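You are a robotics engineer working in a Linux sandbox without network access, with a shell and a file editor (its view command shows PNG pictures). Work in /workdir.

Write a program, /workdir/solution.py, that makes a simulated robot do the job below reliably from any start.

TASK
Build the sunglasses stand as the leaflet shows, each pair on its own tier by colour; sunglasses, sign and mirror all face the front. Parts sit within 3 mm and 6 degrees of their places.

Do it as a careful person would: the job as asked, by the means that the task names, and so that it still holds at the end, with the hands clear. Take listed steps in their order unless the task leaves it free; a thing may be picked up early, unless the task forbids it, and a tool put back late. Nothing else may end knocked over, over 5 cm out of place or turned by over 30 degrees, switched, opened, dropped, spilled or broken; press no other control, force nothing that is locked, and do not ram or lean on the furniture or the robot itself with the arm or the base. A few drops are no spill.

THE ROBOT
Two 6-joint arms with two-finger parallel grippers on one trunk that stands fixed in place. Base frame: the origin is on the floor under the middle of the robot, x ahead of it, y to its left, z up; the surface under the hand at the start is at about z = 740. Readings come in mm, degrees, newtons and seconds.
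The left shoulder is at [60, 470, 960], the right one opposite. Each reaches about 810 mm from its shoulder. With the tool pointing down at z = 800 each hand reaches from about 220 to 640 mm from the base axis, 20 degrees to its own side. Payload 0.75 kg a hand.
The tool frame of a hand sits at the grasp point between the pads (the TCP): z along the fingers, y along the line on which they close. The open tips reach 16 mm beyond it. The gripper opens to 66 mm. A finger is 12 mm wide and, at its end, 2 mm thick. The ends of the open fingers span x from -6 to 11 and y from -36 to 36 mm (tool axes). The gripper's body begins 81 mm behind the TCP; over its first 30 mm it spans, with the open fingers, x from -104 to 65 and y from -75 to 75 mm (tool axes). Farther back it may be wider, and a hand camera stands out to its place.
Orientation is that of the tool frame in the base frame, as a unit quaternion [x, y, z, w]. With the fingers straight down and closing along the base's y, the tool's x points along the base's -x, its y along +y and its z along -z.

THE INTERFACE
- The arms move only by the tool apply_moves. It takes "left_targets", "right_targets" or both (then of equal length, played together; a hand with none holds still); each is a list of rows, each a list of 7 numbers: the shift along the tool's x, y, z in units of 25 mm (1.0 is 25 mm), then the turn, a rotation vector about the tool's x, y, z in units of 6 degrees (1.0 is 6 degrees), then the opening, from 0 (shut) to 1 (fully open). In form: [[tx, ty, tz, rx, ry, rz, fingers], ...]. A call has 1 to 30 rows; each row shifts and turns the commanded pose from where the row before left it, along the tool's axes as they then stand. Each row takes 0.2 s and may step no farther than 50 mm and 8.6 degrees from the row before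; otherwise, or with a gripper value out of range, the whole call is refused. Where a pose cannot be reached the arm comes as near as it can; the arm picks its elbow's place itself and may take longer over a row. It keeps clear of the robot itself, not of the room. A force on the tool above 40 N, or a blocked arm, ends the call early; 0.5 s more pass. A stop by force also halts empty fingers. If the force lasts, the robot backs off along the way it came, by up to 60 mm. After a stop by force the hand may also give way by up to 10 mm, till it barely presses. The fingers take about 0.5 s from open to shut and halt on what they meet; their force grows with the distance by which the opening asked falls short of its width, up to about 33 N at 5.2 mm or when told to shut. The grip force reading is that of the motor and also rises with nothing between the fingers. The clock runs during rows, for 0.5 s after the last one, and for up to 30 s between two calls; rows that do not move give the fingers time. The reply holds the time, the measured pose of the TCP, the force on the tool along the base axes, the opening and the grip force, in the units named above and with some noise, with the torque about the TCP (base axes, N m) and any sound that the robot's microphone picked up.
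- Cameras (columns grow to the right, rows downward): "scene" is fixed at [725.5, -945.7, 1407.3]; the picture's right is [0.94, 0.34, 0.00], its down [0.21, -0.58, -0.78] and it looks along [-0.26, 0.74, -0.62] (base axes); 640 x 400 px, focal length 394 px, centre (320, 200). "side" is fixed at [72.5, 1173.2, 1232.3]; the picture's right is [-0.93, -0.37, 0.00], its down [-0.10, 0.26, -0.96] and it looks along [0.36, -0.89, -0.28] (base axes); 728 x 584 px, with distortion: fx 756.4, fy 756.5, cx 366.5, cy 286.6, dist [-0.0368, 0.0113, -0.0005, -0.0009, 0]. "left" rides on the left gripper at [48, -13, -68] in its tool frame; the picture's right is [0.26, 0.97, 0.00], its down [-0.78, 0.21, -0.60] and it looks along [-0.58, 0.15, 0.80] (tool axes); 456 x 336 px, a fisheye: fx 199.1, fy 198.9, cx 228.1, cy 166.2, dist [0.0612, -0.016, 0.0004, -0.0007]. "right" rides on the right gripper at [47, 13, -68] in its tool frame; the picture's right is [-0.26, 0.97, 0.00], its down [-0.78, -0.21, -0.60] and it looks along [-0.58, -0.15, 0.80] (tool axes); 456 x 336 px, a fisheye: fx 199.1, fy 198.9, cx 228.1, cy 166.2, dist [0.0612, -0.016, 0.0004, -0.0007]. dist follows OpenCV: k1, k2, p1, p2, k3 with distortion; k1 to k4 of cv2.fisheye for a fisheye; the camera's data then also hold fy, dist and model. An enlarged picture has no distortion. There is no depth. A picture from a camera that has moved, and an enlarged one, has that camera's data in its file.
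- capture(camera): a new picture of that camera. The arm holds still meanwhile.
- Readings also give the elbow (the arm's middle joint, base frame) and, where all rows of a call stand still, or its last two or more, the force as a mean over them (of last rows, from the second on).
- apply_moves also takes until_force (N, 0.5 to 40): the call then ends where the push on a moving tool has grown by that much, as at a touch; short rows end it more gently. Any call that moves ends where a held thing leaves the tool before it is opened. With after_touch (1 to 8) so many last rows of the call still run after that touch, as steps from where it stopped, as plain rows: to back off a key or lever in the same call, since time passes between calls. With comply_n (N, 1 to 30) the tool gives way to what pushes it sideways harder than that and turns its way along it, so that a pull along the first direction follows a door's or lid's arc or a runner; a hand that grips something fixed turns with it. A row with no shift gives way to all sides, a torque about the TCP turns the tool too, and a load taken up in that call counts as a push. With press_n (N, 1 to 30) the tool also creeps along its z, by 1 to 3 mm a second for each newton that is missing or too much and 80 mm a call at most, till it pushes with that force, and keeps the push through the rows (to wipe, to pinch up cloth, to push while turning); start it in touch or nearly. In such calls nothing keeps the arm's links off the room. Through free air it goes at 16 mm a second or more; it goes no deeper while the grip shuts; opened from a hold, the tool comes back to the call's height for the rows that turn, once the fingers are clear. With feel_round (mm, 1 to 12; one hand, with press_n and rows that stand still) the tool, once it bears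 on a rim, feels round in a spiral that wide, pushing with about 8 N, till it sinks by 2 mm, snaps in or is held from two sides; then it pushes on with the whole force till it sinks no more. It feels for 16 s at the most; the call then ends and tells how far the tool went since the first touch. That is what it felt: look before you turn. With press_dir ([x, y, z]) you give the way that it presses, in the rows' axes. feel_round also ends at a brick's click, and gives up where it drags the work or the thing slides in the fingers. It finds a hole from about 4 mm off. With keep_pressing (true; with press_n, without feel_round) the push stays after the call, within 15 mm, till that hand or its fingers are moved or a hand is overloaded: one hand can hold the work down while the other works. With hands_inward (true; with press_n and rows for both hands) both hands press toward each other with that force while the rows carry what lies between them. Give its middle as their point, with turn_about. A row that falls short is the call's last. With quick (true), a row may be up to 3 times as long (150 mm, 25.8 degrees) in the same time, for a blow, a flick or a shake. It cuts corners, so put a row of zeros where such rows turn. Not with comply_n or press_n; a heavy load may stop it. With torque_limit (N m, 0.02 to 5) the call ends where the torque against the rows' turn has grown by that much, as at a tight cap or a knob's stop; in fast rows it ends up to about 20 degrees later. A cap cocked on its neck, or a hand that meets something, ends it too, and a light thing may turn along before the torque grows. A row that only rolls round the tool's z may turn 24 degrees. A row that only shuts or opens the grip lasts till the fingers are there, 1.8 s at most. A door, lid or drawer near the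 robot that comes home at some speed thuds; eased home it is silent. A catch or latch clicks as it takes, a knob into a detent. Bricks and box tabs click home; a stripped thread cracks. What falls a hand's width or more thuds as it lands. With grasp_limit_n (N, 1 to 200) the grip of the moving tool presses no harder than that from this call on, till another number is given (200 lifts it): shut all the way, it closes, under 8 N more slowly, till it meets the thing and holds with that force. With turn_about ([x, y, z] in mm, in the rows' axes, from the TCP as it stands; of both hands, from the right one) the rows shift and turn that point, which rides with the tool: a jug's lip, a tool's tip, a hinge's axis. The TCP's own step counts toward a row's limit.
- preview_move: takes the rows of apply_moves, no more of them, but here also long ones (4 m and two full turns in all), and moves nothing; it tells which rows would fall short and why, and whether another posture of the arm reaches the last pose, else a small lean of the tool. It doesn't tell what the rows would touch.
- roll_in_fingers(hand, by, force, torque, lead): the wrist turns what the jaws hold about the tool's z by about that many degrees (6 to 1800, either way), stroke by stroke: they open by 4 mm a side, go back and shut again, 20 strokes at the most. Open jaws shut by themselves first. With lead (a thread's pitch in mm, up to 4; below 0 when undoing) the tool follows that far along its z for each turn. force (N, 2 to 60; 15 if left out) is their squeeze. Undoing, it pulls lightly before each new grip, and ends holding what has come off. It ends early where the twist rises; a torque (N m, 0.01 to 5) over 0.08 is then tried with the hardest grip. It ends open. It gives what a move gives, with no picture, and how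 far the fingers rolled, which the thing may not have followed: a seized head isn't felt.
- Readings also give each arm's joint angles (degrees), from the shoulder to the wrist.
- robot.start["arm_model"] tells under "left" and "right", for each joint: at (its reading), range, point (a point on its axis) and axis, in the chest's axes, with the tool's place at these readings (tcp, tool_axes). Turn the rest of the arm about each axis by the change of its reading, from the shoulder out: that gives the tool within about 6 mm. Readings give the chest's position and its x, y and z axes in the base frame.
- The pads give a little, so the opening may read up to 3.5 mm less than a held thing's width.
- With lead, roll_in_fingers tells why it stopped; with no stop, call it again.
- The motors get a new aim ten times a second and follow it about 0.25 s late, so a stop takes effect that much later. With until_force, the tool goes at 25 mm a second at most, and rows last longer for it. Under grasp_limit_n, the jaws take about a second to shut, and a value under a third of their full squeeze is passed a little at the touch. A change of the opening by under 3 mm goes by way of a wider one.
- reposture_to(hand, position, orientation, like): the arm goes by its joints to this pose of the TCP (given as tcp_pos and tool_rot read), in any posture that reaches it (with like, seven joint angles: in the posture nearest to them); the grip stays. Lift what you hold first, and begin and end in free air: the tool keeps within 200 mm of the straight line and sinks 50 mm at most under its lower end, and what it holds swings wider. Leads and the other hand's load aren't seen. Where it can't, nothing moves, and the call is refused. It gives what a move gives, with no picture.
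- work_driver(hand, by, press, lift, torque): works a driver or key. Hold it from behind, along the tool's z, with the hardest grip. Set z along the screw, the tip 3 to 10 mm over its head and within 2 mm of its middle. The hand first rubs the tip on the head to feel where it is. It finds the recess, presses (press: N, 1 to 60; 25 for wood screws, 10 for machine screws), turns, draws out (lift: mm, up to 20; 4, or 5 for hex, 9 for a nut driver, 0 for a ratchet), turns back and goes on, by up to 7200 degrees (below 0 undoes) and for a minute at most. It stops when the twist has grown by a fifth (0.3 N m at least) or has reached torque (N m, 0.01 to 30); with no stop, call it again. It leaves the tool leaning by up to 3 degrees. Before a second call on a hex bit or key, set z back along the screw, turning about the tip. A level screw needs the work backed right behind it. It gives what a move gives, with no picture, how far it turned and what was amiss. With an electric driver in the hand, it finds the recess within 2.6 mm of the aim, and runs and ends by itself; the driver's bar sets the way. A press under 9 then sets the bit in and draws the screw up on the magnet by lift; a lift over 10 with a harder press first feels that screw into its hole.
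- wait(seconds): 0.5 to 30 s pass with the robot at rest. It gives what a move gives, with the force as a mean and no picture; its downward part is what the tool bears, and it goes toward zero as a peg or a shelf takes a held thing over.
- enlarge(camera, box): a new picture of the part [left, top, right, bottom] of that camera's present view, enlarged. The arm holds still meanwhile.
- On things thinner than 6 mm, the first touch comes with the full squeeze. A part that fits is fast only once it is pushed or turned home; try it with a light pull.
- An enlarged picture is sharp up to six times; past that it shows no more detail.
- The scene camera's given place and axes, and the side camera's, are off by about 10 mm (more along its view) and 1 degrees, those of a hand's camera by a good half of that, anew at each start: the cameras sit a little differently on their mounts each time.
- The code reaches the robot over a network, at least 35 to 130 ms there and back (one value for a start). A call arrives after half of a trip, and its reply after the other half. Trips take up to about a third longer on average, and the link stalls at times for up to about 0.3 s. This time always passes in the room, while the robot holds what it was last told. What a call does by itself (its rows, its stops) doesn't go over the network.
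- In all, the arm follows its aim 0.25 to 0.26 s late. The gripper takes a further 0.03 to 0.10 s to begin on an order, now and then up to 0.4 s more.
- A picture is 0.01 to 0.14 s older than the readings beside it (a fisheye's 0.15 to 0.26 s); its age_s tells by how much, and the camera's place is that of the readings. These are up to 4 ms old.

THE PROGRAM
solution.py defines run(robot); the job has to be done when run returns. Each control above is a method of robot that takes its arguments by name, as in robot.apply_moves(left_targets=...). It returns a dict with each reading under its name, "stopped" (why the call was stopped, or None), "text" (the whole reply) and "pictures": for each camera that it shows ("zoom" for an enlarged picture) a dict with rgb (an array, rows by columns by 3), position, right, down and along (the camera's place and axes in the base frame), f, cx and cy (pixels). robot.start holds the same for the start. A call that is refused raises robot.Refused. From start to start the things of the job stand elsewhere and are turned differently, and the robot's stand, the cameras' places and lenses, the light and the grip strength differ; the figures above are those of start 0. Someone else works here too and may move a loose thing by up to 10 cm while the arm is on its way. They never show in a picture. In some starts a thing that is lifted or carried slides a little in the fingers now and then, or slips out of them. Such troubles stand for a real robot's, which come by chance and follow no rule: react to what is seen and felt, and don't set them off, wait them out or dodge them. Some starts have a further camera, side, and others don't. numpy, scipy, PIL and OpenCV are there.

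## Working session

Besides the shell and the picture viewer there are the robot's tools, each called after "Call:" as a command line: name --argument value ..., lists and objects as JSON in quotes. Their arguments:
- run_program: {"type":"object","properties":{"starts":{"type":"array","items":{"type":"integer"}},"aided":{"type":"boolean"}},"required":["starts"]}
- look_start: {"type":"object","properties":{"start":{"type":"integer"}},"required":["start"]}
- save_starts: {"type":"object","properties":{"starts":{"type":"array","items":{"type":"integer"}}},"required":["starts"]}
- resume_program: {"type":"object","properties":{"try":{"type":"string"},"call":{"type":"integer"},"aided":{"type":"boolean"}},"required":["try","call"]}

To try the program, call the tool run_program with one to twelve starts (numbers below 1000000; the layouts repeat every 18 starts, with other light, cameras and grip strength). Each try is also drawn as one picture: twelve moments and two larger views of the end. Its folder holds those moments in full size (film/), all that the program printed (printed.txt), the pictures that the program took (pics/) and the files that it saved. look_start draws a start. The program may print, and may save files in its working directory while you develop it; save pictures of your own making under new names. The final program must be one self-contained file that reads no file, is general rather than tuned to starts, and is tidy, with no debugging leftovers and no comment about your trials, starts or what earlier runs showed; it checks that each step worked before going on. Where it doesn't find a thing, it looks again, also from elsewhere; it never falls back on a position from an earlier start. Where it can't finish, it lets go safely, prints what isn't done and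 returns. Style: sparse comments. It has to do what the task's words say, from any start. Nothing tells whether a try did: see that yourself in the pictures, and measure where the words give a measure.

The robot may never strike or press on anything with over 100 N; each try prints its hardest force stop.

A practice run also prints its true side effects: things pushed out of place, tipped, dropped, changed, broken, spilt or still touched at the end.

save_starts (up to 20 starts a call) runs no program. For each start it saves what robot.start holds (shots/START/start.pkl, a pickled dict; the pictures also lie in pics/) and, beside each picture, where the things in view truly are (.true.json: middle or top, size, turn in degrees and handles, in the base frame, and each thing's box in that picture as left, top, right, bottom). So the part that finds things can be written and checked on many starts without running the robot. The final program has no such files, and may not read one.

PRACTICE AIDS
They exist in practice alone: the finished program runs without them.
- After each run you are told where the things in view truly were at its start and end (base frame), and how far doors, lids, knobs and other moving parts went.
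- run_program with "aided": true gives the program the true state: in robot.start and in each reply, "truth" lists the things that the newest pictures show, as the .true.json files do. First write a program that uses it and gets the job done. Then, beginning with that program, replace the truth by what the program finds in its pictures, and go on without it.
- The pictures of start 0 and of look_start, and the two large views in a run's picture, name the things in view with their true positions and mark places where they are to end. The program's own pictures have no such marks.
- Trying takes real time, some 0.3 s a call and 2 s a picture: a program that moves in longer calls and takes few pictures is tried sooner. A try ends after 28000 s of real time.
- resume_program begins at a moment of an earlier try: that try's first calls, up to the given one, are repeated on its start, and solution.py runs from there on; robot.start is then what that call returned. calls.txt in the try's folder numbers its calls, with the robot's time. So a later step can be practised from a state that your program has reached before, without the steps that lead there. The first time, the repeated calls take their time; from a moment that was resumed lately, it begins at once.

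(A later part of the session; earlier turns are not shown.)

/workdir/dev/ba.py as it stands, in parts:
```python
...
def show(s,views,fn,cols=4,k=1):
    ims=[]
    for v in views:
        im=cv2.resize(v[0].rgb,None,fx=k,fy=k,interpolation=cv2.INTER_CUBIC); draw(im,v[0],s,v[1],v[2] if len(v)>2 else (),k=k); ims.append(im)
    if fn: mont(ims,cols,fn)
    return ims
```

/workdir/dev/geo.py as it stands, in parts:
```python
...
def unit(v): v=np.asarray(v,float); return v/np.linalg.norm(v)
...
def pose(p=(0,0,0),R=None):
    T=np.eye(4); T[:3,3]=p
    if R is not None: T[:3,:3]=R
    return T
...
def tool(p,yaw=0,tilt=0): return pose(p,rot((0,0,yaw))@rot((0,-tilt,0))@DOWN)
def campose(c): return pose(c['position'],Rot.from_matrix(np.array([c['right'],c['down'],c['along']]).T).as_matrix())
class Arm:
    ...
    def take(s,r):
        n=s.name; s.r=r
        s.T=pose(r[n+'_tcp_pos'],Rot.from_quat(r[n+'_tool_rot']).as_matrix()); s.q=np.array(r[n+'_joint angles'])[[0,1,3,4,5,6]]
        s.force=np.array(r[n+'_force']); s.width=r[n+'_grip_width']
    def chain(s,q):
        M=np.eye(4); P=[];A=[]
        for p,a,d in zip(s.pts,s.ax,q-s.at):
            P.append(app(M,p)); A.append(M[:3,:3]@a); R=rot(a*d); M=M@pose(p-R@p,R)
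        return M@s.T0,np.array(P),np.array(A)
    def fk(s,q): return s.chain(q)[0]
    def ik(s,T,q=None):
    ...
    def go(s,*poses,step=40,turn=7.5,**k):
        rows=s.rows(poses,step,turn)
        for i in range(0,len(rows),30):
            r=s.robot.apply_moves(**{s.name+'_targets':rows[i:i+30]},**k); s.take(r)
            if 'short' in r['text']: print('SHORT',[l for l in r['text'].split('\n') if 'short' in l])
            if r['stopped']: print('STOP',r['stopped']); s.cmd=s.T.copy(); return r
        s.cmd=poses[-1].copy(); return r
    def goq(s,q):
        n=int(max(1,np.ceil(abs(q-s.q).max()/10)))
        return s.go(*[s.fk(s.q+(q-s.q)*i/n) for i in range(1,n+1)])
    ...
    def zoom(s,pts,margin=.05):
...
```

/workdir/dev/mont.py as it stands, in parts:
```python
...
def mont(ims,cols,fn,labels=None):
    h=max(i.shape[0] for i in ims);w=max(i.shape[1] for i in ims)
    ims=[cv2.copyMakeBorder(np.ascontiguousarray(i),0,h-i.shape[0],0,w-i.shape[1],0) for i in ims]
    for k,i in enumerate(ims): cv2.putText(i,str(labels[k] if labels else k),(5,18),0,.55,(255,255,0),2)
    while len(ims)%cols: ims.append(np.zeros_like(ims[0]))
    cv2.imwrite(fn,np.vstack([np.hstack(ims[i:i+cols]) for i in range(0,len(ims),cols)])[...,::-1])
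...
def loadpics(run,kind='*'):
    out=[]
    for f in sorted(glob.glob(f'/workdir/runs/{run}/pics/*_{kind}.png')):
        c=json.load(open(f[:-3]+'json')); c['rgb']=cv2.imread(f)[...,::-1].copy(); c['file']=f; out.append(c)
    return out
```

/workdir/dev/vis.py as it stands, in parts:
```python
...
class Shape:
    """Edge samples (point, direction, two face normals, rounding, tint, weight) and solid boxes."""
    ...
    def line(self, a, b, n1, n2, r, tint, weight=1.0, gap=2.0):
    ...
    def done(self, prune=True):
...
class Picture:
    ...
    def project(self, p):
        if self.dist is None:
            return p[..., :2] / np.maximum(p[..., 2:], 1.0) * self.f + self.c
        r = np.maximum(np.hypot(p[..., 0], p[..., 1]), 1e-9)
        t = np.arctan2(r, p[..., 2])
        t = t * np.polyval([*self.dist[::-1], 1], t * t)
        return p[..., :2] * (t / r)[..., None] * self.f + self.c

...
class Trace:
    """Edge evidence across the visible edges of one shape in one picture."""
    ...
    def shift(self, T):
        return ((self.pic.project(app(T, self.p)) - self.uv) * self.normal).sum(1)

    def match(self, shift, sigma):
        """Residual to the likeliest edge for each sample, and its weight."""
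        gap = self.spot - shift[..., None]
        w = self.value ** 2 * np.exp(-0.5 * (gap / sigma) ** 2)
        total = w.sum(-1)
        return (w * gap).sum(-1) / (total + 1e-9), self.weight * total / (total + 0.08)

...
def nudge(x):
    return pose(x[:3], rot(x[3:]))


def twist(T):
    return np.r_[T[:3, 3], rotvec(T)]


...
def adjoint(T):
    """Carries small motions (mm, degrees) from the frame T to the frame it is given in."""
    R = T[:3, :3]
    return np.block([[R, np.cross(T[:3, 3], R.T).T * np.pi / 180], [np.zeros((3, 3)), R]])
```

```bash
cd /workdir/dev; export OMP_NUM_THREADS=1 OPENBLAS_NUM_THREADS=1; cat > t4.py <<'E'
from ba import *
np.set_printoptions(precision=2,suppress=True,linewidth=170)
res=pickle.load(open('t3.pkl','rb'))
def torque(a,q):
    F,Pn,A=a.chain(q); g=np.array([0,0,-9.81])
    ms=[(.8,(Pn[1]+Pn[2])/2+.2*(Pn[2]-Pn[1]),1),(.32,Pn[2]*.65+Pn[4]*.35,2),(.41,Pn[2]*.2+Pn[4]*.8,3),(.12,Pn[4]*.8+F[:3,3]*.2,4),(.65,app(F,[-8,0,-115]),5)]
    return np.array([sum(m*np.cross(c-Pn[j],g)@A[j] for m,c,k in ms if k>=j)/1000 for j in range(6)])
for (st,nm),v in res.items():
    start=pickle.load(open(f'/workdir/runs/006_start{st}/log.pkl','rb'))['start']
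    a=Arm(type('r',(),dict(start=start)),nm)
    v=[r for r in v if r['score']>.3]
    print(st,nm,'fk err',np.array([twist(inv(a.fk(r['q']))@r['T']) for r in v]).std(0))
    for model in ('off','off+k','off+k+b','all'):
        A=[];b=[];Ws=[]
        for r in v:
            F,Pn,Ax=a.chain(r['q']); C=r['C']; Rc=C[:3,:3]
            J=np.r_[Rc.T@np.cross(Ax,C[:3,3]-Pn).T*np.pi/180,Rc.T@Ax.T]; tq=torque(a,r['q'])
            cols=[np.eye(6)*np.array([4,4,4,.6,.6,.6]),J*1.5]
            if model!='off': cols.append((J*tq)[:,1:]*[.3,.5,2,2,2])
            if model in('off+k+b','all'): cols.append((J*np.tanh(tq/[1,.1,.1,.03,.03,.01]))[:,1:]*.5)
            if model=='all':
                cols.append(J*np.sign(a.ik(r['cmd'],r['q'])-r['q'] if a.ik(r['cmd'],r['q']) is not None else 0)*.5); cols.append(adjoint(inv(C)@pose(a.pts[0]))*[3,3,3,.5,.5,.5])
            A.append(np.hstack(cols)); b.append(twist(inv(C)@r['Ct'])); Ws.append(np.linalg.inv(np.linalg.cholesky(r['cov']+np.diag([.5,.5,.5,.1,.1,.1])**2)))
        w=np.ones(len(v))
        for it in range(4):
            AA=np.vstack([k*W@x for k,W,x in zip(w,Ws,A)]);bb=np.concatenate([k*W@x for k,W,x in zip(w,Ws,b)])
            x=np.linalg.solve(AA.T@AA+np.eye(AA.shape[1]),AA.T@bb); e=np.array([y-M@x for M,y in zip(A,b)])
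            chi=np.array([np.linalg.norm(W@y) for W,y in zip(Ws,e)]); w=1/np.sqrt(1+(chi/4)**2)
        print('  ',model,'chi',np.median(chi).round(2),'res',np.median(abs(e),0)*1.48)
        if model=='off+k+b': print('      mount',x[:6]*[4,4,4,.6,.6,.6],'off',x[6:12]*1.5,'k',x[12:17]*[.3,.5,2,2,2],'b',x[17:22]*.5)
        if model=='all': print('      dir',x[22:28]*.5,'base',x[28:]*[3,3,3,.5,.5,.5])
E
python3 t4.py
```

```text
0 right fk err [0.24 0.21 0.31 0.05 0.05 0.06]
   off chi 1.92 res [1.57 1.06 1.29 0.24 0.17 0.15]
   off+k chi 1.8 res [1.6  1.06 1.01 0.2  0.18 0.15]
   off+k+b chi 1.77 res [1.56 1.11 0.85 0.22 0.21 0.15]
      mount [-3.14 -2.2   3.8   0.32  0.14  0.65] off [ 1.8   0.07 -0.04 -4.36 -0.38  2.54] k [ 0.04 -0.1  -0.16  0.64 -0.01] b [ 0.01 -0.    0.03 -0.11 -0.06]
   all chi 1.08 res [1.26 0.86 0.65 0.15 0.15 0.12]
      dir [ 0.    0.01 -0.    0.01 -0.    0.01] base [-1.9   2.99 -1.98 -0.1  -0.14  0.15]
0 left fk err [0.25 0.19 0.31 0.06 0.06 0.06]
   off chi 1.32 res [0.8  0.93 0.86 0.15 0.14 0.16]
   off+k chi 1.21 res [0.85 0.9  0.88 0.14 0.15 0.15]
   off+k+b chi 1.22 res [0.77 0.89 1.01 0.13 0.14 0.14]
      mount [-1.7  -0.86 -8.53 -0.1  -0.34  0.19] off [-0.02  0.23  0.13  0.09 -0.53 -2.09] k [-0.01 -0.03  0.08  0.09 -0.04] b [ 0.03  0.01  0.01 -0.07 -0.27]
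   all chi 1.23 res [0.71 0.94 0.9  0.1  0.13 0.16]
      dir [ 0.01 -0.02  0.01  0.04 -0.01 -0.04] base [-0.4   1.06  3.28 -0.08 -0.06 -0.  ]
18 right fk err [0.29 0.24 0.29 0.05 0.06 0.07]
   off chi 1.99 res [1.21 1.66 1.31 0.33 0.18 0.09]
   off+k chi 1.73 res [1.11 1.51 1.22 0.3  0.15 0.1 ]
   off+k+b chi 1.76 res [1.27 1.55 1.15 0.31 0.15 0.1 ]
      mount [ -2.02   2.05 -12.46   0.04   0.26   0.84] off [ 1.78 -0.16  0.04 -4.29 -0.34  2.62] k [ 0.05 -0.1  -0.06  0.54 -0.02] b [-0.02  0.    0.02 -0.07 -0.1 ]
   all chi 1.15 res [1.02 0.96 0.49 0.18 0.14 0.08]
      dir [-0.01 -0.   -0.   -0.03 -0.01 -0.  ] base [-2.94  1.71  0.3  -0.13 -0.23  0.15]
18 left fk err [0.18 0.31 0.26 0.06 0.07 0.06]
   off chi 1.37 res [0.83 0.91 0.99 0.08 0.11 0.13]
   off+k chi 1.11 res [0.84 0.87 0.6  0.09 0.12 0.11]
   off+k+b chi 1.14 res [0.87 0.88 0.62 0.08 0.12 0.11]
      mount [ 2.93  6.95  1.67 -0.08  0.03  0.3 ] off [ 0.01 -0.09  0.19  0.01 -0.42 -1.78] k [ 0.02 -0.02  0.01 -0.51 -0.  ] b [-0.01  0.02 -0.01 -0.01 -0.03]
   all chi 0.97 res [0.64 0.81 0.9  0.07 0.1  0.09]
      dir [-0.03  0.05  0.01 -0.02  0.01 -0.09] base [ 0.23  0.66  1.82 -0.   -0.01 -0.01]
36 right fk err [0.25 0.23 0.3  0.07 0.05 0.06]
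   off chi 2.56 res [1.52 1.04 2.07 0.27 0.19 0.12]
   off+k chi 2.23 res [1.57 1.45 1.47 0.25 0.2  0.14]
   off+k+b chi 2.44 res [1.6  1.52 1.35 0.26 0.22 0.15]
      mount [ 2.18  4.35  8.4  -0.42  0.03  0.45] off [ 1.88 -0.11  0.32 -4.35 -0.37  2.28] k [ 0.06 -0.2  -0.09  0.89  0.02] b [-0.01  0.04  0.03 -0.14  0.1 ]
   all chi 1.44 res [1.07 1.06 0.92 0.12 0.18 0.12]
      dir [-0.02  0.02  0.02 -0.    0.01  0.01] base [-2.31  3.53 -2.99 -0.09 -0.22  0.15]
36 left fk err [0.27 0.3  0.3  0.06 0.05 0.07]
   off chi 1.19 res [0.96 0.84 0.75 0.11 0.1  0.11]
   off+k chi 1.26 res [1.05 0.82 0.75 0.12 0.1  0.11]
   off+k+b chi 1.36 res [0.98 0.77 0.61 0.13 0.12 0.09]
      mount [  1.36  -2.13 -13.9    0.68  -0.34   0.16] off [-0.04  0.05  0.16  0.09 -0.55 -2.29] k [-0.   -0.01 -0.35  0.36 -0.01] b [ 0.01  0.02  0.1  -0.04 -0.06]
   all chi 1.01 res [1.16 0.65 0.7  0.09 0.12 0.13]
      dir [-0.   -0.01 -0.1   0.01 -0.14 -0.02] base [-0.02  0.73  3.93 -0.17 -0.09 -0.  ]
```

```bash
cd /workdir/dev
export OMP_NUM_THREADS=1 OPENBLAS_NUM_THREADS=1; cat > t5.py <<'E'
exec(open('t4.py').read().split('for (st')[0])
import matplotlib
E
python3 -c "import matplotlib" ; cat > t5.py <<'E'
exec(open('t4.py').read().split('for (st')[0])
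for st in (0,18,36):
  D=pickle.load(open(f'/workdir/runs/006_start{st}/log.pkl','rb'))
  for nm in('right','left'):
    a=Arm(type('r',(),dict(start=D['start'])),nm); v=[l for l in D['log'] if l['name']=='any' and l['arm']==nm]
    qc=np.array([a.ik(l['cmd'],l['q']) for l in v]); q=np.array([a.ik(l['T'],l['q']) for l in v]); tq=np.array([torque(a,x) for x in q])
    d=np.diff(qc,axis=0); e=(qc-q)[1:]; tq=tq[1:]
    print(st,nm)
    for j in range(6):
        ok=abs(d[:,j])>2; A=np.c_[np.sign(d[:,j]),tq[:,j],np.ones(len(d))][ok]; x=np.linalg.solve(A.T@A+1e-3*np.eye(3),A.T@e[ok,j])
        print('  ',j,x,'res',(e[ok,j]-A@x).std().round(3), 'tq range',tq[:,j].min().round(1),tq[:,j].max().round(1))
    if st==0 and nm=='right': print(np.c_[d,e][:16])
E
python3 t5.py
```

```text
0 right
   0 [ 0.01  0.   -0.08] res 0.153 tq range 0.0 0.0
   1 [ 0.73 -0.19  0.68] res 0.201 tq range 3.1 8.8
   2 [ 0.19 -0.33  1.43] res 0.406 tq range 3.1 3.8
   3 [0.16 0.31 0.22] res 0.331 tq range -0.3 0.3
   4 [ 0.13  0.23 -0.27] res 0.269 tq range -0.2 0.3
   5 [ 0.19  0.62 -0.05] res 0.262 tq range -0.0 0.0
[[  -0.99   -7.61    3.8    -3.66   14.18   67.28   -0.12   -1.84    0.76    0.24   -0.39    0.06]
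 [ -21.13   -5.42   11.95    3.19  -17.03  -62.27   -0.08   -1.59    0.77    0.68   -0.59   -0.38]
 [ -20.16  -26.85   36.9    -3.78  -10.02   80.     -0.03   -0.88    0.48   -0.29   -0.44    0.31]
 [  -4.13   29.57  -41.29   29.75   29.47 -135.9    -0.16    0.21   -0.04    0.3     0.06   -0.74]
 [  37.    -13.5    30.58  -65.37  -46.54  194.95    0.1    -1.18    0.34   -0.26   -0.39    0.35]
 [ -43.53  -13.9     1.03   54.04   26.89 -170.74   -0.07   -1.      0.28    0.05    0.43   -0.15]
 [   6.24   34.59  -51.81  -21.57   22.83   62.99    0.08    0.02    0.1    -0.26   -0.09    0.25]
 [  49.34  -12.33   22.82  -19.66  -32.64   88.95   -0.39   -1.67    0.56    0.5    -0.66    0.12]
 [ -10.14  -23.27   27.64   -1.76    0.08   10.23   -0.11   -1.13    0.38    0.26   -0.12    0.1 ]
 [  -0.61   38.42  -42.98   24.04   16.92 -118.24   -0.22   -0.02    0.08    0.67   -0.24   -0.55]
 [  14.69  -34.28   30.      9.44   -4.13    1.46   -0.23   -1.22    0.2     0.83   -0.22    0.11]
 [ -76.91  -15.62   30.87   19.36   -2.32  -55.86    0.05   -0.64    0.26   -0.21   -0.25    0.14]
 [  14.85    0.48    1.76    5.91   -0.6    -1.84   -0.1     0.04    0.14    0.15   -0.04   -0.02]
 [  46.67  -10.78   -4.12  -37.74   -8.15  120.77   -0.44   -0.58   -0.44    0.64   -0.17   -0.47]
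 [   0.35    3.49   -0.66   29.92   -3.16  -75.32   -0.31    0.34   -0.46    0.78    0.01   -0.45]
 [ -21.8    13.68   -9.63  -40.88  -11.3    94.6    -0.22    0.3    -0.28   -0.1    -0.51    0.19]]
0 left
   0 [-0.01  0.    0.06] res 0.157 tq range 0.0 0.0
   1 [ 0.74 -0.06  0.9 ] res 0.243 tq range 3.8 9.1
   2 [ 0.4  -0.88  2.16] res 0.335 tq range 3.1 3.8
   3 [ 0.22  1.65 -0.3 ] res 0.277 tq range -0.3 0.3
   4 [0.23 0.43 0.35] res 0.286 tq range -0.1 0.3
   5 [0.1  0.84 0.07] res 0.315 tq range -0.0 0.0
18 right
   0 [-0.    0.   -0.03] res 0.161 tq range 0.0 0.0
   1 [ 0.7  -0.19  0.64] res 0.295 tq range 3.1 8.8
   2 [ 0.11  0.21 -0.41] res 0.541 tq range 3.1 3.8
   3 [0.15 0.38 0.01] res 0.352 tq range -0.3 0.3
   4 [ 0.04 -0.45 -0.23] res 0.364 tq range -0.2 0.3
   5 [ 0.19  1.03 -0.01] res 0.294 tq range -0.0 0.0
18 left
   0 [0.02 0.   0.05] res 0.149 tq range 0.0 0.0
   1 [ 0.81 -0.09  0.8 ] res 0.347 tq range 3.8 9.1
   2 [ 0.57 -0.36  0.69] res 0.556 tq range 3.1 3.8
   3 [ 0.23  0.66 -0.16] res 0.319 tq range -0.3 0.3
   4 [ 0.22 -0.54  0.3 ] res 0.349 tq range -0.1 0.3
   5 [0.22 1.25 0.09] res 0.277 tq range -0.0 0.0
36 right
   0 [-0.06  0.    0.01] res 0.219 tq range 0.0 0.0
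   1 [ 0.73 -0.19  0.91] res 0.238 tq range 3.1 8.7
   2 [ 0.28 -0.16  0.43] res 0.384 tq range 3.1 3.8
   3 [0.12 0.15 0.05] res 0.454 tq range -0.3 0.3
   4 [ 0.21  0.37 -0.04] res 0.28 tq range -0.2 0.3
   5 [ 0.09  1.76 -0.01] res 0.379 tq range -0.0 0.0
36 left
   0 [0.05 0.   0.06] res 0.189 tq range 0.0 0.0
   1 [ 0.62 -0.02  0.29] res 0.26 tq range 3.8 9.1
   2 [ 0.16 -1.37  4.26] res 0.407 tq range 3.1 3.8
   3 [ 0.27  1.86 -0.33] res 0.257 tq range -0.3 0.3
   4 [0.14 0.42 0.26] res 0.289 tq range -0.1 0.3
   5 [0.19 0.7  0.06] res 0.292 tq range -0.0 0.0Traceback (most recent call last):
  File "<string>", line 1, in <module>
    import matplotlib
ModuleNotFoundError: No module named 'matplotlib'
```

```bash
cd /workdir; cat > solution.py <<'E'
import sys,pickle,time; sys.path.insert(0,'/workdir/dev')
from geo import *
def run(robot):
    R,L=Arm(robot,'right'),Arm(robot,'left'); log=[]
    L.goq(L.ik(tool((300,420,960),-20)))
    for T in (tool((350,0,960),0,30),tool((400,-20,880),90,20),tool((400,-400,880),0,0)):
        q0=R.ik(T,[30,10,80,0,70,0]); R.goq(q0); R.go(T)
        amp=np.array([.8,1.6,1.2,1.5,1.5,1.5])
        for k in range(40):
            ph=(k/20+np.arange(6)*.0)%1; tri=np.where(ph<.25,4*ph,np.where(ph<.75,2-4*ph,4*ph-4))
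            if k>=20: tri=np.random.default_rng(k).uniform(-1,1,6)
            qc=q0+amp*tri; C=R.fk(qc); R.go(C); log.append((qc,R.ik(R.T,R.q),R.q,R.force))
        for k in range(3):
            R.take(robot.wait(seconds=2)); log.append((qc,R.ik(R.T,R.q),R.q,R.force))
    pickle.dump(log,open('log.pkl','wb'))
    R.goq(R.ik(tool((330,-50,930),45)))
    U=tool((300,260,960),-85,60); q=L.ik(U,[30,0,100,60,50,-50]); print(q); L.goq(q)
    for g in (1,0):
        for yaw in (0,45,90,-90):
            R.grip=g; R.goq(R.ik(tool((330,-50,930),yaw)))
            L.zoom(R.T[:3,3]+np.array([[0,0,-20],[0,0,200],[110,0,80],[-110,0,80]]),.1)
E
```

```text
(no output)
```

Call:
run_program --starts '[1]'

```text
start 1: the program ran to its end; ended at 176 s after 156 calls; force stops 0; side effects: none; picture: runs/007_start1/film.png
truly, at the start (base frame, mm): stand plinth middle [457.0, -35.0, 777.0], turned -68.0 degrees; tier beam middle [362.0, -155.0, 752.0], turned -90.0 degrees; grooved bar middle [639.0, -50.0, 747.0], turned 102.0 degrees; temple bar middle [485.0, -416.0, 748.0], turned -87.0 degrees; show sunglasses middle [395.0, 404.0, 762.0], turned -99.0 degrees; stand post middle [347.0, 148.0, 786.0], turned 27.0 degrees; tier beam middle [346.0, -204.0, 752.0], turned -92.0 degrees; grooved bar middle [611.0, -197.0, 747.0], turned -65.0 degrees; temple bar middle [543.0, -392.0, 748.0], turned -83.0 degrees; show sunglasses middle [293.0, 115.0, 761.0], turned -82.0 degrees; stand post middle [292.0, -48.0, 786.0], turned 99.0 degrees; tier beam middle [352.0, -417.0, 752.0], turned 19.0 degrees; grooved bar middle [728.0, -383.0, 747.0], turned -138.0 degrees; temple bar middle [603.0, -357.0, 748.0], turned -85.0 degrees; show sunglasses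 middle [519.0, 185.0, 763.0], turned -113.0 degrees; stand post middle [414.0, -270.0, 786.0], turned 14.0 degrees
truly, at the end (base frame, mm): stand plinth middle [457.0, -35.0, 777.0], turned -68.0 degrees; tier beam middle [362.0, -155.0, 752.0], turned -90.0 degrees; grooved bar middle [639.0, -50.0, 747.0], turned 102.0 degrees; temple bar middle [485.0, -416.0, 748.0], turned -87.0 degrees; show sunglasses middle [395.0, 404.0, 762.0], turned -99.0 degrees; stand post middle [347.0, 148.0, 786.0], turned 27.0 degrees; tier beam middle [346.0, -204.0, 752.0], turned -92.0 degrees; grooved bar middle [611.0, -197.0, 747.0], turned -65.0 degrees; temple bar middle [543.0, -392.0, 748.0], turned -83.0 degrees; show sunglasses middle [293.0, 115.0, 761.0], turned -82.0 degrees; stand post middle [292.0, -48.0, 786.0], turned 99.0 degrees; tier beam middle [352.0, -417.0, 752.0], turned 19.0 degrees; grooved bar middle [728.0, -383.0, 747.0], turned -138.0 degrees; temple bar middle [603.0, -357.0, 748.0], turned -85.0 degrees; show sunglasses middle [519.0, 185.0, 763.0], turned -113.0 degrees; stand post middle [414.0, -270.0, 786.0], turned 14.0 degrees
[   9.52845025   -9.43358904  142.71275998   75.57112082   59.90640287
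 -125.50199878]
```

```bash
cd /workdir; python3 -c "
import pickle,numpy as np,sys
sys.path.insert(0,'dev');from mont import *
np.set_printoptions(precision=2,suppress=True,linewidth=170)
L=pickle.load(open('runs/007_start1/log.pkl','rb'))
for b in (0,):
  for k in range(43*b+1,43*b+43):
    print(L[k][0]-L[k-1][0],'dq',L[k][1]-L[k-1][1],'e',L[k][0]-L[k][1])
mont([l['rgb'] for l in loadpics('007_start1','zoom')],4,'v/z.png')
"
```

```text
[0.16 0.32 0.24 0.3  0.3  0.3 ] dq [ 0.03  0.48 -0.1  -0.05  0.07  0.71] e [-0.1  -0.47  0.93  0.53 -0.75  0.11]
[0.16 0.32 0.24 0.3  0.3  0.3 ] dq [ 0.02  0.07  0.29  0.03 -0.16  0.61] e [ 0.05 -0.22  0.88  0.8  -0.29 -0.2 ]
[0.16 0.32 0.24 0.3  0.3  0.3 ] dq [-0.01  0.35  0.09  0.78  0.28 -0.17] e [ 0.21 -0.25  1.03  0.32 -0.27  0.27]
[0.16 0.32 0.24 0.3  0.3  0.3 ] dq [ 0.35  0.26  0.47 -0.07  0.31  0.82] e [ 0.03 -0.19  0.8   0.69 -0.28 -0.25]
[0.16 0.32 0.24 0.3  0.3  0.3 ] dq [0.14 0.52 0.19 0.12 0.53 0.14] e [ 0.05 -0.38  0.86  0.87 -0.51 -0.09]
[-0.16 -0.32 -0.24 -0.3  -0.3  -0.3 ] dq [-0.01 -0.03  0.05  0.06 -0.26 -0.08] e [-0.09 -0.67  0.57  0.52 -0.55 -0.32]
[-0.16 -0.32 -0.24 -0.3  -0.3  -0.3 ] dq [ 0.02  0.05 -0.09 -0.26 -0.02 -0.38] e [-0.28 -1.05  0.42  0.48 -0.83 -0.23]
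[-0.16 -0.32 -0.24 -0.3  -0.3  -0.3 ] dq [-0.23 -0.   -0.08 -0.16 -0.28 -0.5 ] e [-0.2  -1.37  0.26  0.34 -0.85 -0.04]
[-0.16 -0.32 -0.24 -0.3  -0.3  -0.3 ] dq [-0.1   0.04 -0.37 -0.35 -0.17 -0.4 ] e [-0.26 -1.73  0.39  0.39 -0.97  0.07]
[-0.16 -0.32 -0.24 -0.3  -0.3  -0.3 ] dq [-0.03 -0.14  0.24 -0.51 -0.62  0.06] e [-0.39 -1.9  -0.09  0.6  -0.66 -0.29]
[-0.16 -0.32 -0.24 -0.3  -0.3  -0.3 ] dq [-0.45 -0.31 -0.51  0.08 -0.16 -0.88] e [-0.1  -1.91  0.19  0.22 -0.8   0.29]
[-0.16 -0.32 -0.24 -0.3  -0.3  -0.3 ] dq [-0.03 -0.49 -0.22 -0.53 -0.73  0.01] e [-0.24 -1.74  0.17  0.45 -0.36 -0.02]
[-0.16 -0.32 -0.24 -0.3  -0.3  -0.3 ] dq [-0.04 -0.01 -0.76 -0.36  0.18 -0.2 ] e [-0.35 -2.05  0.7   0.52 -0.84 -0.12]
[-0.16 -0.32 -0.24 -0.3  -0.3  -0.3 ] dq [-0.23 -0.49 -0.09 -0.31 -0.82 -0.32] e [-0.28 -1.88  0.55  0.52 -0.32 -0.1 ]
[-0.16 -0.32 -0.24 -0.3  -0.3  -0.3 ] dq [-0.1  -0.34  0.29 -0.29 -0.27 -0.2 ] e [-0.34 -1.86  0.02  0.52 -0.35 -0.2 ]
[0.16 0.32 0.24 0.3  0.3  0.3 ] dq [ 0.03  0.05 -0.24  0.45  0.5   0.08] e [-0.21 -1.59  0.5   0.37 -0.55  0.02]
[0.16 0.32 0.24 0.3  0.3  0.3 ] dq [-0.04  0.02  0.11  0.09  0.03  0.44] e [-0.01 -1.29  0.63  0.58 -0.27 -0.13]
[0.16 0.32 0.24 0.3  0.3  0.3 ] dq [ 0.11 -0.06  0.31  0.04  0.3   0.44] e [ 0.04 -0.91  0.56  0.83 -0.28 -0.27]
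[0.16 0.32 0.24 0.3  0.3  0.3 ] dq [ 0.05 -0.03  0.51  0.48 -0.16 -0.03] e [ 0.15 -0.55  0.29  0.65  0.18  0.07]
[-0.19  0.2  -0.67  0.37  0.03 -0.99] dq [ 0.01  0.1  -0.13  0.19  0.33 -0.49] e [-0.05 -0.46 -0.25  0.82 -0.12 -0.43]
[ 0.8   0.46  1.41 -1.3   0.66  2.73] dq [ 0.69  0.08  0.54 -0.94  0.7   2.34] e [ 0.06 -0.07  0.62  0.47 -0.15 -0.04]
[-0.66 -1.3  -1.49  1.69 -0.51  0.02] dq [-0.37  0.06 -0.95  1.47  0.11 -0.06] e [-0.23 -1.43  0.08  0.69 -0.77  0.04]
[ 0.52  1.41  0.1  -1.62  0.58 -0.4 ] dq [ 0.03  0.02 -0.25 -1.08  0.07 -0.61] e [ 0.26 -0.04  0.43  0.15 -0.26  0.25]
[-0.58 -0.76  1.07  1.18 -0.27 -0.85] dq [-0.06  0.18  0.84  0.5  -0.01 -0.15] e [-0.27 -0.97  0.65  0.82 -0.52 -0.45]
[-0.27 -1.3  -0.86 -0.42 -1.69 -1.13] dq [-0.44 -0.45 -0.07  0.02 -1.7  -1.67] e [-0.09 -1.82 -0.14  0.39 -0.5   0.09]
[ 0.53  0.75 -0.36  1.03  2.43  1.07] dq [ 0.34 -0.1  -0.26  0.52  1.89  1.04] e [ 0.1  -0.97 -0.24  0.91  0.04  0.12]
[ 0.33  0.25  0.13 -1.17  0.35  0.72] dq [ 0.19 -0.05 -0.06 -0.55  0.32  0.81] e [ 0.24 -0.67 -0.06  0.29  0.07  0.03]
[ 0.25  1.83  1.55 -0.87 -2.64 -1.38] dq [ 0.16  1.06  0.7  -0.8  -2.05 -1.35] e [ 0.32  0.1   0.79  0.22 -0.52  0.01]
[-1.28 -1.21 -0.59  0.7   0.24 -0.93] dq [-0.81  0.12 -0.17  0.21  0.15 -0.8 ] e [-0.15 -1.23  0.37  0.72 -0.43 -0.12]
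[ 0.3  -0.25 -1.02  0.98  1.96  2.54] dq [ 0.   -0.07 -0.75  1.08  1.67  1.8 ] e [ 0.14 -1.41  0.09  0.61 -0.14  0.62]
[ 1.07 -1.16  1.39 -0.36 -0.32 -2.48] dq [ 1.03 -0.72  0.71  0.01 -0.05 -1.69] e [ 0.18 -1.85  0.77  0.24 -0.4  -0.17]
[-1.19  1.61 -0.71 -0.45  0.03  2.8 ] dq [-0.89 -0.   -0.15 -0.32  0.01  2.11] e [-0.11 -0.23  0.21  0.12 -0.38  0.51]
[ 0.45 -0.01  1.27 -0.21 -0.29 -1.84] dq [ 0.14  0.06  0.36 -0.43 -0.1  -1.16] e [ 0.2  -0.3   1.13  0.34 -0.57 -0.17]
[-0.7   0.97 -1.6   1.19 -0.31  1.29] dq [-0.19  0.56 -0.1   0.56 -0.26  1.04] e [-0.32  0.1  -0.37  0.97 -0.63  0.08]
[ 0.53 -1.32  1.66  0.89 -1.16 -2.36] dq [ 0.06  0.02  0.59  1.22 -1.21 -2.06] e [ 0.16 -1.24  0.7   0.64 -0.58 -0.22]
[-0.25 -0.19 -0.1  -1.63  1.76  1.53] dq [ 0.03  0.06  0.35 -1.32  0.88  1.33] e [-0.12 -1.5   0.25  0.33  0.3  -0.03]
[ 0.84  0.84 -1.98  0.9  -1.09 -0.18] dq [ 0.62  0.01 -1.25  0.6  -0.29 -0.02] e [ 0.1  -0.67 -0.48  0.63 -0.5  -0.19]
[-0.35 -1.32  1.56 -0.2   1.84 -1.23] dq [-0.   -0.29  0.65 -0.13  1.34 -0.81] e [-0.25 -1.7   0.43  0.56 -0.   -0.61]
[ 0.03  0.93 -1.4  -0.98 -1.06  2.26] dq [-0.02 -0.13 -0.4  -0.78 -0.49  1.37] e [-0.2  -0.64 -0.58  0.36 -0.57  0.28]
[0. 0. 0. 0. 0. 0.] dq [-0.01  0.03 -0.22  0.06  0.09  0.02] e [-0.19 -0.67 -0.35  0.3  -0.65  0.26]
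[0. 0. 0. 0. 0. 0.] dq [ 0.01 -0.02 -0.03 -0.08 -0.09  0.05] e [-0.21 -0.65 -0.33  0.38 -0.57  0.21]
[0. 0. 0. 0. 0. 0.] dq [-0.01  0.06 -0.2   0.02  0.12 -0.08] e [-0.2  -0.71 -0.13  0.36 -0.68  0.29]
```

View /workdir/v/z.png

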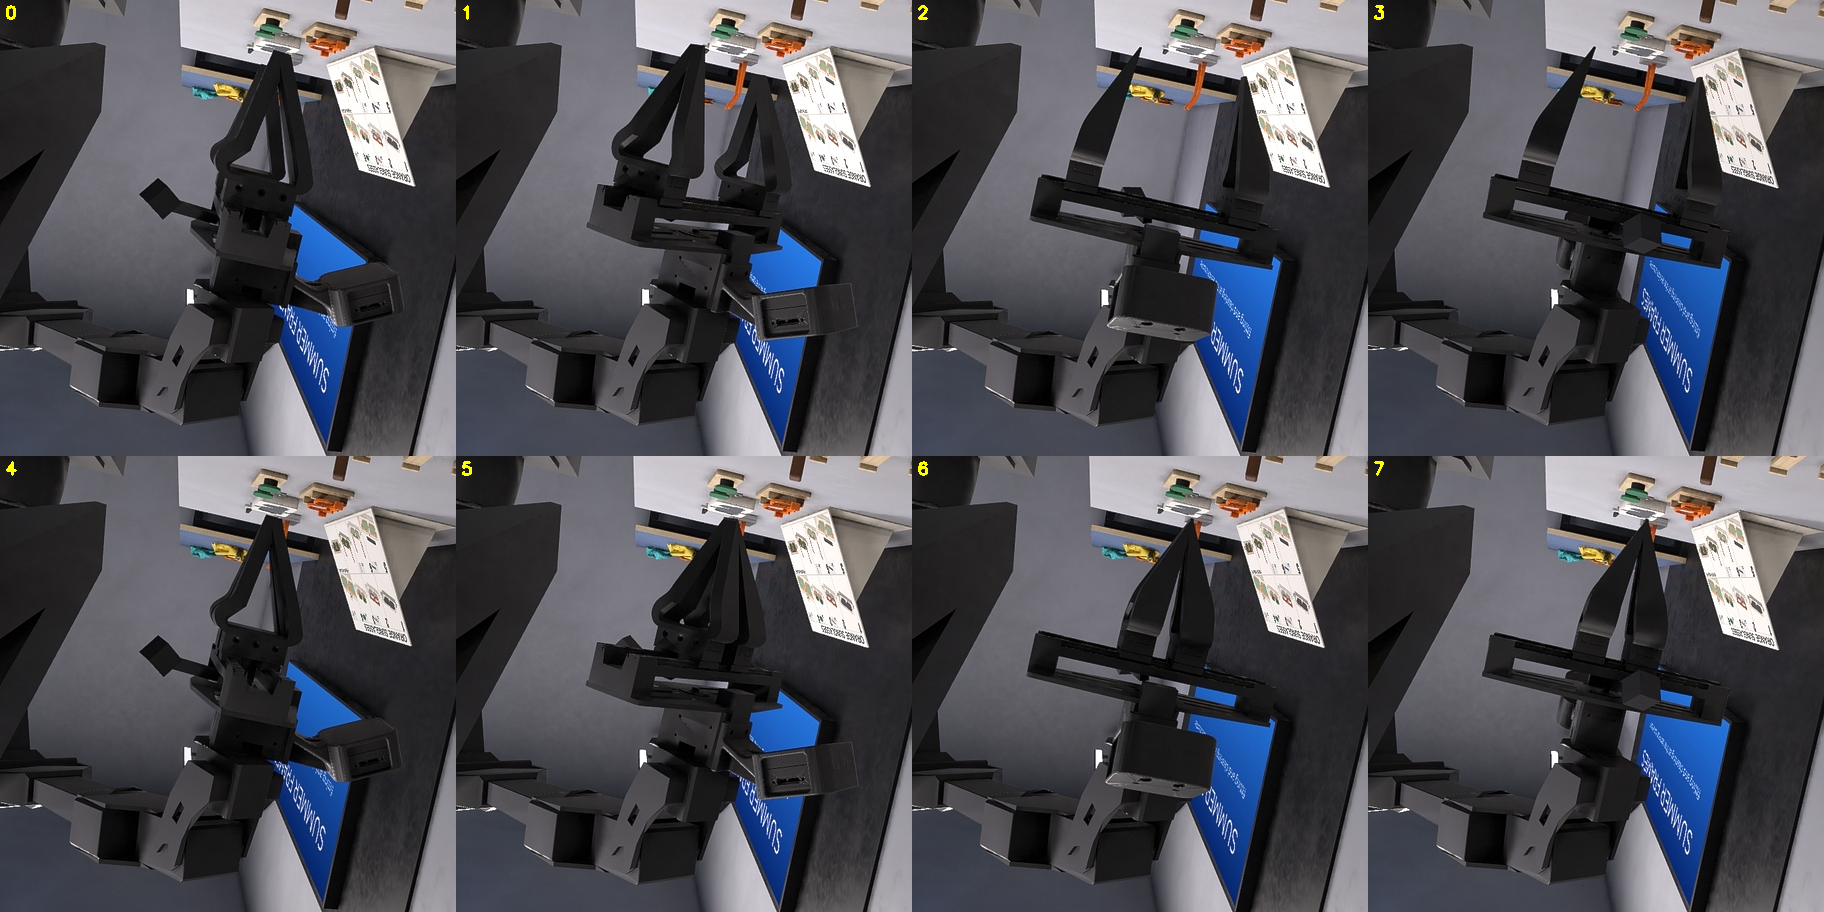

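```bash
cd /workdir; python3 -c "
import pickle,numpy as np,sys
sys.path.insert(0,'dev');from geo import *
np.set_printoptions(precision=2,suppress=True,linewidth=170)
L=pickle.load(open('runs/007_start1/log.pkl','rb'))
a=Arm(type('r',(),dict(start=pickle.load(open('shots/1/start.pkl','rb')))),'right')
for b in (2,):
  for k in list(range(43*b+1,43*b+20))+list(range(43*b+39,43*b+43)):
    print(L[k][0]-L[43*b][0],'raw',L[k][2]-L[43*b][2],'ik-raw',L[k][1]-L[k][2],'err',(a.fk(L[k][0])-a.fk(L[k][1]))[:3,3],L[k][3])
"
```

```text
[0.16 0.32 0.24 0.3  0.3  0.3 ] raw [0.  0.  0.1 0.  0.  0.3] ik-raw [ 0.02  0.07  0.   -0.06  0.07  0.05] err [-1.86  0.27  1.45] [ 4.4  0.6 -0.8]
[0.32 0.64 0.48 0.6  0.6  0.6 ] raw [0.  0.  0.7 0.3 0.1 0.6] ik-raw [ 0.    0.03 -0.11  0.06  0.04 -0.05] err [-1.75  1.03  0.36] [ 4.1  1.1 -0.6]
[0.48 0.96 0.72 0.9  0.9  0.9 ] raw [0.2 0.  0.8 0.7 0.7 1.1] ik-raw [ 0.    0.01 -0.04  0.01  0.04  0.02] err [-1.56  0.67 -1.97] [-1.3 -0.1 -0.2]
[0.64 1.28 0.96 1.2  1.2  1.2 ] raw [0.4 0.2 0.8 1.  0.9 1.5] ik-raw [-0.08  0.09 -0.1   0.01  0.16 -0.08] err [-3.6   0.49 -3.45] [ 0.7 -0.9  0.9]
[0.8 1.6 1.2 1.5 1.5 1.5] raw [0.5 0.3 1.2 1.3 1.  1.6] ik-raw [ 0.03  0.13 -0.11  0.01  0.06 -0.03] err [-3.87  0.1  -3.77] [-0.4  0.   3. ]
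[0.64 1.28 0.96 1.2  1.2  1.2 ] raw [0.5 0.5 1.2 1.3 1.  1.6] ik-raw [ 0.04 -0.03 -0.02  0.04  0.04 -0.05] err [ 0.2  -1.01 -0.45] [ 0.7 -0.3  1.5]
[0.48 0.96 0.72 0.9  0.9  0.9 ] raw [0.4 0.5 1.2 1.2 0.8 1.1] ik-raw [-0.06  0.05 -0.12  0.08  0.16 -0.06] err [ 2.54 -1.03  2.43] [-0.8  0.5 -0.8]
[0.32 0.64 0.48 0.6  0.6  0.6 ] raw [0.4 0.5 0.9 0.8 0.7 0.9] ik-raw [-0.06 -0.   -0.08  0.06  0.06 -0.07] err [ 3.25 -1.47  3.96] [-0.7  0.  -3.1]
[0.16 0.32 0.24 0.3  0.3  0.3 ] raw [0.3 0.4 0.8 0.5 0.3 0.9] ik-raw [-0.01 -0.05  0.01  0.05 -0.04 -0.06] err [ 4.44 -1.83  6.05] [-0.1  0.9 -2.8]
[0. 0. 0. 0. 0. 0.] raw [0.1 0.2 0.3 0.2 0.2 0.3] ik-raw [-0.01  0.   -0.07 -0.01  0.04  0.09] err [ 3.3 -1.7  5.7] [ 0.4 -0.1 -3.9]
[-0.16 -0.32 -0.24 -0.3  -0.3  -0.3 ] raw [-0.1 -0.3  0.2 -0.1 -0.2 -0.2] ik-raw [-0.05  0.06 -0.07  0.06  0.09  0.02] err [ 3.73 -1.29  5.6 ] [ 3.1  0.6 -2.3]
[-0.32 -0.64 -0.48 -0.6  -0.6  -0.6 ] raw [-0.4 -0.6  0.  -0.3 -0.3 -0.4] ik-raw [ 0.02  0.03  0.03 -0.04 -0.04  0.05] err [ 4.73 -0.7   6.26] [ 0.9  0.2 -2.6]
[-0.48 -0.96 -0.72 -0.9  -0.9  -0.9 ] raw [-0.4 -0.8 -0.2 -0.8 -0.9 -0.5] ik-raw [ 0.    0.08 -0.04 -0.02  0.12 -0.06] err [ 4.3  -1.12  7.27] [-0.1  0.5 -2.9]
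[-0.64 -1.28 -0.96 -1.2  -1.2  -1.2 ] raw [-0.6 -1.  -0.8 -1.1 -0.9 -0.6] ik-raw [-0.03  0.08 -0.06  0.1   0.16 -0.1 ] err [ 3.14 -1.27  6.44] [ 0.1  0.8 -3.5]
[-0.8 -1.6 -1.2 -1.5 -1.5 -1.5] raw [-0.8 -1.4 -0.9 -1.3 -1.3 -1.1] ik-raw [-0.08 -0.02 -0.    0.09  0.08 -0.07] err [ 3.45 -0.92  6.27] [ 2.1  0.5 -3.2]
[-0.64 -1.28 -0.96 -1.2  -1.2  -1.2 ] raw [-0.8 -1.5 -0.9 -1.2 -1.4 -1.1] ik-raw [-0.08 -0.02  0.03  0.08  0.   -0.12] err [-0.26  0.03  2.54] [ 2.3  1.7 -1.7]
[-0.48 -0.96 -0.72 -0.9  -0.9  -0.9 ] raw [-0.7 -1.5 -0.9 -1.2 -1.2 -0.5] ik-raw [-0.1   0.03 -0.04  0.11  0.06 -0.2 ] err [-2.9   0.78 -0.63] [ 1.5 -0.4  0.2]
[-0.32 -0.64 -0.48 -0.6  -0.6  -0.6 ] raw [-0.7 -1.5 -0.8 -0.4 -0.9 -0.7] ik-raw [ 0.02 -0.02 -0.02 -0.07 -0.06  0.12] err [-4.37 -0.2  -3.44] [ 1.  -0.4  0.1]
[-0.16 -0.32 -0.24 -0.3  -0.3  -0.3 ] raw [-0.6 -1.4 -0.5 -0.2 -0.7 -0.5] ik-raw [-0.01  0.   -0.03  0.02 -0.02 -0.06] err [-4.67  0.31 -4.4 ] [0.7 0.3 2.1]
[ 0.    0.13 -0.87 -0.58  0.24  0.87] raw [-0.2 -0.5 -0.5 -0.3  0.5  0.8] ik-raw [ 0.12  0.08 -0.05 -0.06  0.07  0.08] err [ 2.95 -0.8   1.64] [-2.9 -1.5  0.2]
[ 0.    0.13 -0.87 -0.58  0.24  0.87] raw [-0.2 -0.5 -0.6 -0.4  0.4  0.8] ik-raw [ 0.1   0.05 -0.07 -0.02  0.09  0.08] err [ 1.85 -0.7   0.94] [-2.5 -1.4 -0.1]
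[ 0.    0.13 -0.87 -0.58  0.24  0.87] raw [-0.2 -0.5 -0.7 -0.4  0.4  0.8] ik-raw [ 0.02  0.08 -0.05  0.09  0.01 -0.05] err [ 1.05 -0.7   0.74] [-2.4 -0.6 -0.3]
[ 0.    0.13 -0.87 -0.58  0.24  0.87] raw [-0.2 -0.4 -0.8 -0.4  0.4  0.8] ik-raw [ 0.03 -0.03  0.    0.06 -0.06 -0.02] err [ 0.55 -0.8   0.54] [-1.7 -0.5 -0.6]
```

```bash
cd /workdir/dev; export OMP_NUM_THREADS=1 OPENBLAS_NUM_THREADS=1
cat > t6.py <<'E'
from ba import *
np.set_printoptions(precision=2,suppress=True,linewidth=170)
def fingers(g,w):
    s=Shape()
    for k in(-1,1):
        def ring(z,xa,xb,y,t): return np.array([[xa,k*(w/2+y),z],[xb,k*(w/2+y),z],[xb,k*(w/2+y+t),z],[xa,k*(w/2+y+t),z]])
        a=ring(16,g['xa'],g['xb'],g['y0'],g['t0']); b=ring(-14,g['xc'],g['xd'],g['y1'],g['t1']); c=(a.mean(0)+b.mean(0))/2
        N=[]
        for i in range(4):
            n=unit(np.cross(a[(i+1)%4]-a[i],b[i]-a[i])); N.append(n*np.sign(n@(a[i]-c)))
        for i in range(4):
            s.line(a[i],b[i],N[i-1],N[i],0,BLACK,gap=.7); s.line(a[i],a[(i+1)%4],N[i],Z,0,BLACK,gap=.7)
    s.done(False); s.solids=[]; return s
G=dict(xa=-3,xb=3,y0=0,t0=1.5,xc=-9,xd=12,y1=.5,t1=10)
mounts={(0,'right'):[-3.14,-2.2,3.8,.32,.14,.65],(0,'left'):[-1.7,-.86,-8.53,-.1,-.34,.19],(18,'right'):[-2.02,2.05,-12.46,.04,.26,.84],(18,'left'):[2.93,6.95,1.67,-.08,.03,.3],(36,'right'):[2.18,4.35,8.4,-.42,.03,.45],(36,'left'):[1.36,-2.13,-13.9,.68,-.34,.16]}
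V=[];ims=[]
for st in (0,18,36):
  D=pickle.load(open(f'/workdir/runs/006_start{st}/log.pkl','rb'))
  for nm in('right','left'):
    v=[l for l in D['log'] if l['name']=='fingers' and l['arm']==nm]; white=Picture(v[-1]['pic']).white
    M=inv(v[0]['T'])@campose(v[0]['pic'])@nudge(np.array(mounts[st,nm]))
    V.append([[(Picture(l['pic'],white),l['width']) for l in v[2::2]],inv(M),inv(M)])
    print(st,nm,[l['width'] for l in v[::2]],(inv(v[0]['T'])@campose(v[0]['pic']))[:3].ravel())
names=list(G);k=len(names);G0=dict(G)
for sg in (14,14,10,10,8,8,6,6,4,4,3,3,2,2,1.5,1,1,1):
    N=k+6*len(V);H=np.eye(N)*1e-3;g=np.zeros(N);sc=[]
    for i,(pics,T,Tp) in enumerate(V):
        for pic,w in pics:
            vis.COUNTS.clear(); s=fingers(G,w); cnt=list(vis.COUNTS); tr=Trace(pic,s,T,(),int(3*sg+3),900); J=np.zeros((tr.n,N))
            for j,n in enumerate(names):
                vis.FIX[:]=cnt; a=fingers({**G,n:G[n]+.01},w); J[:,j]=((pic.project(app(T,a.edges[tr.rows,:3]))-tr.uv)*tr.normal).sum(1)*100
            for j in range(6): J[:,k+6*i+j]=tr.shift(T@nudge(.01*np.eye(6)[j]))*100
            r,ww=tr.match(np.zeros(tr.n),sg); ww=ww*tr.contour*.2; H+=(J.T*ww)@J/sg**2; g+=(J.T*ww)@r/sg**2; sc.append(np.sqrt((ww*r*r).sum()/ww.sum()))
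        W=np.diag(1/np.array([1.5,1.5,1.5,.4,.4,.6])**2); sl=slice(k+6*i,k+6*i+6); H[sl,sl]+=W; g[sl]+=W@twist(inv(T)@Tp)
    d=np.linalg.solve(H+np.eye(N)*.1,g)
    for j,n in enumerate(names): G[n]+=d[j]
    for i,v in enumerate(V): v[1]=v[1]@nudge(d[k+6*i:k+6*i+6])
print({n:round(float(x),2) for n,x in G.items()},np.array(sc))
for pics,T,Tp in V: print(twist(inv(Tp)@T))
for pics,T,Tp in V[:2]:
    for pic,w in pics: ims+=show(fingers(G,w),[[pic,T]],None)
mont(ims,4,'/workdir/v/z.png')
E
python3 t6.py
```

```text
0 right [0.0, 13.1, 26.0, 46.0, 66.0] [ -0.26  -0.78  -0.58  47.59   0.97  -0.21  -0.15  11.99  -0.    -0.6    0.8  -67.53]
0 left [0.0, 13.0, 25.9, 46.0, 66.0] [  0.26  -0.78  -0.58  48.25   0.97   0.21   0.15 -12.3    0.    -0.6    0.8  -66.95]
18 right [0.0, 12.9, 25.6, 46.1, 66.2] [ -0.26  -0.78  -0.58  47.15   0.97  -0.21  -0.15  13.29  -0.    -0.6    0.8  -67.63]
18 left [0.0, 13.1, 26.0, 46.2, 66.3] [  0.26  -0.78  -0.58  47.12   0.97   0.2    0.15 -13.32  -0.    -0.6    0.8  -67.02]
36 right [0.0, 13.1, 26.0, 46.2, 66.0] [ -0.26  -0.78  -0.58  47.4    0.97  -0.21  -0.15  11.95  -0.    -0.6    0.8  -67.37]
36 left [0.0, 13.1, 25.9, 46.0, 66.0] [  0.26  -0.78  -0.58  48.48   0.97   0.21   0.15 -12.72   0.    -0.6    0.8  -67.04]
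{'xa': -1.65, 'xb': 8.35, 'y0': -0.02, 't0': 1.67, 'xc': -12.22, 'xd': 14.33, 'y1': 2.9, 't1': 12.03} [0.26 0.18 0.1  0.12 0.24 0.16 0.11 0.2  0.21 0.59 0.19 0.27 0.26 0.18 0.17 0.18 0.27 0.12 0.23 0.25 0.22 0.15 0.09 0.19]
[-0.02  0.44 -1.    0.15  0.03  0.1 ]
[ 0.16  0.29 -2.55 -0.11  0.02  0.13]
[-0.46  1.85 -0.24  0.25  0.01 -0.01]
[-0.09 -0.98 -2.29 -0.02 -0.05  0.61]
[ 0.39  0.04  0.    0.09 -0.11  0.45]
[ 0.03  0.44 -1.72  0.02  0.02  0.16]
```

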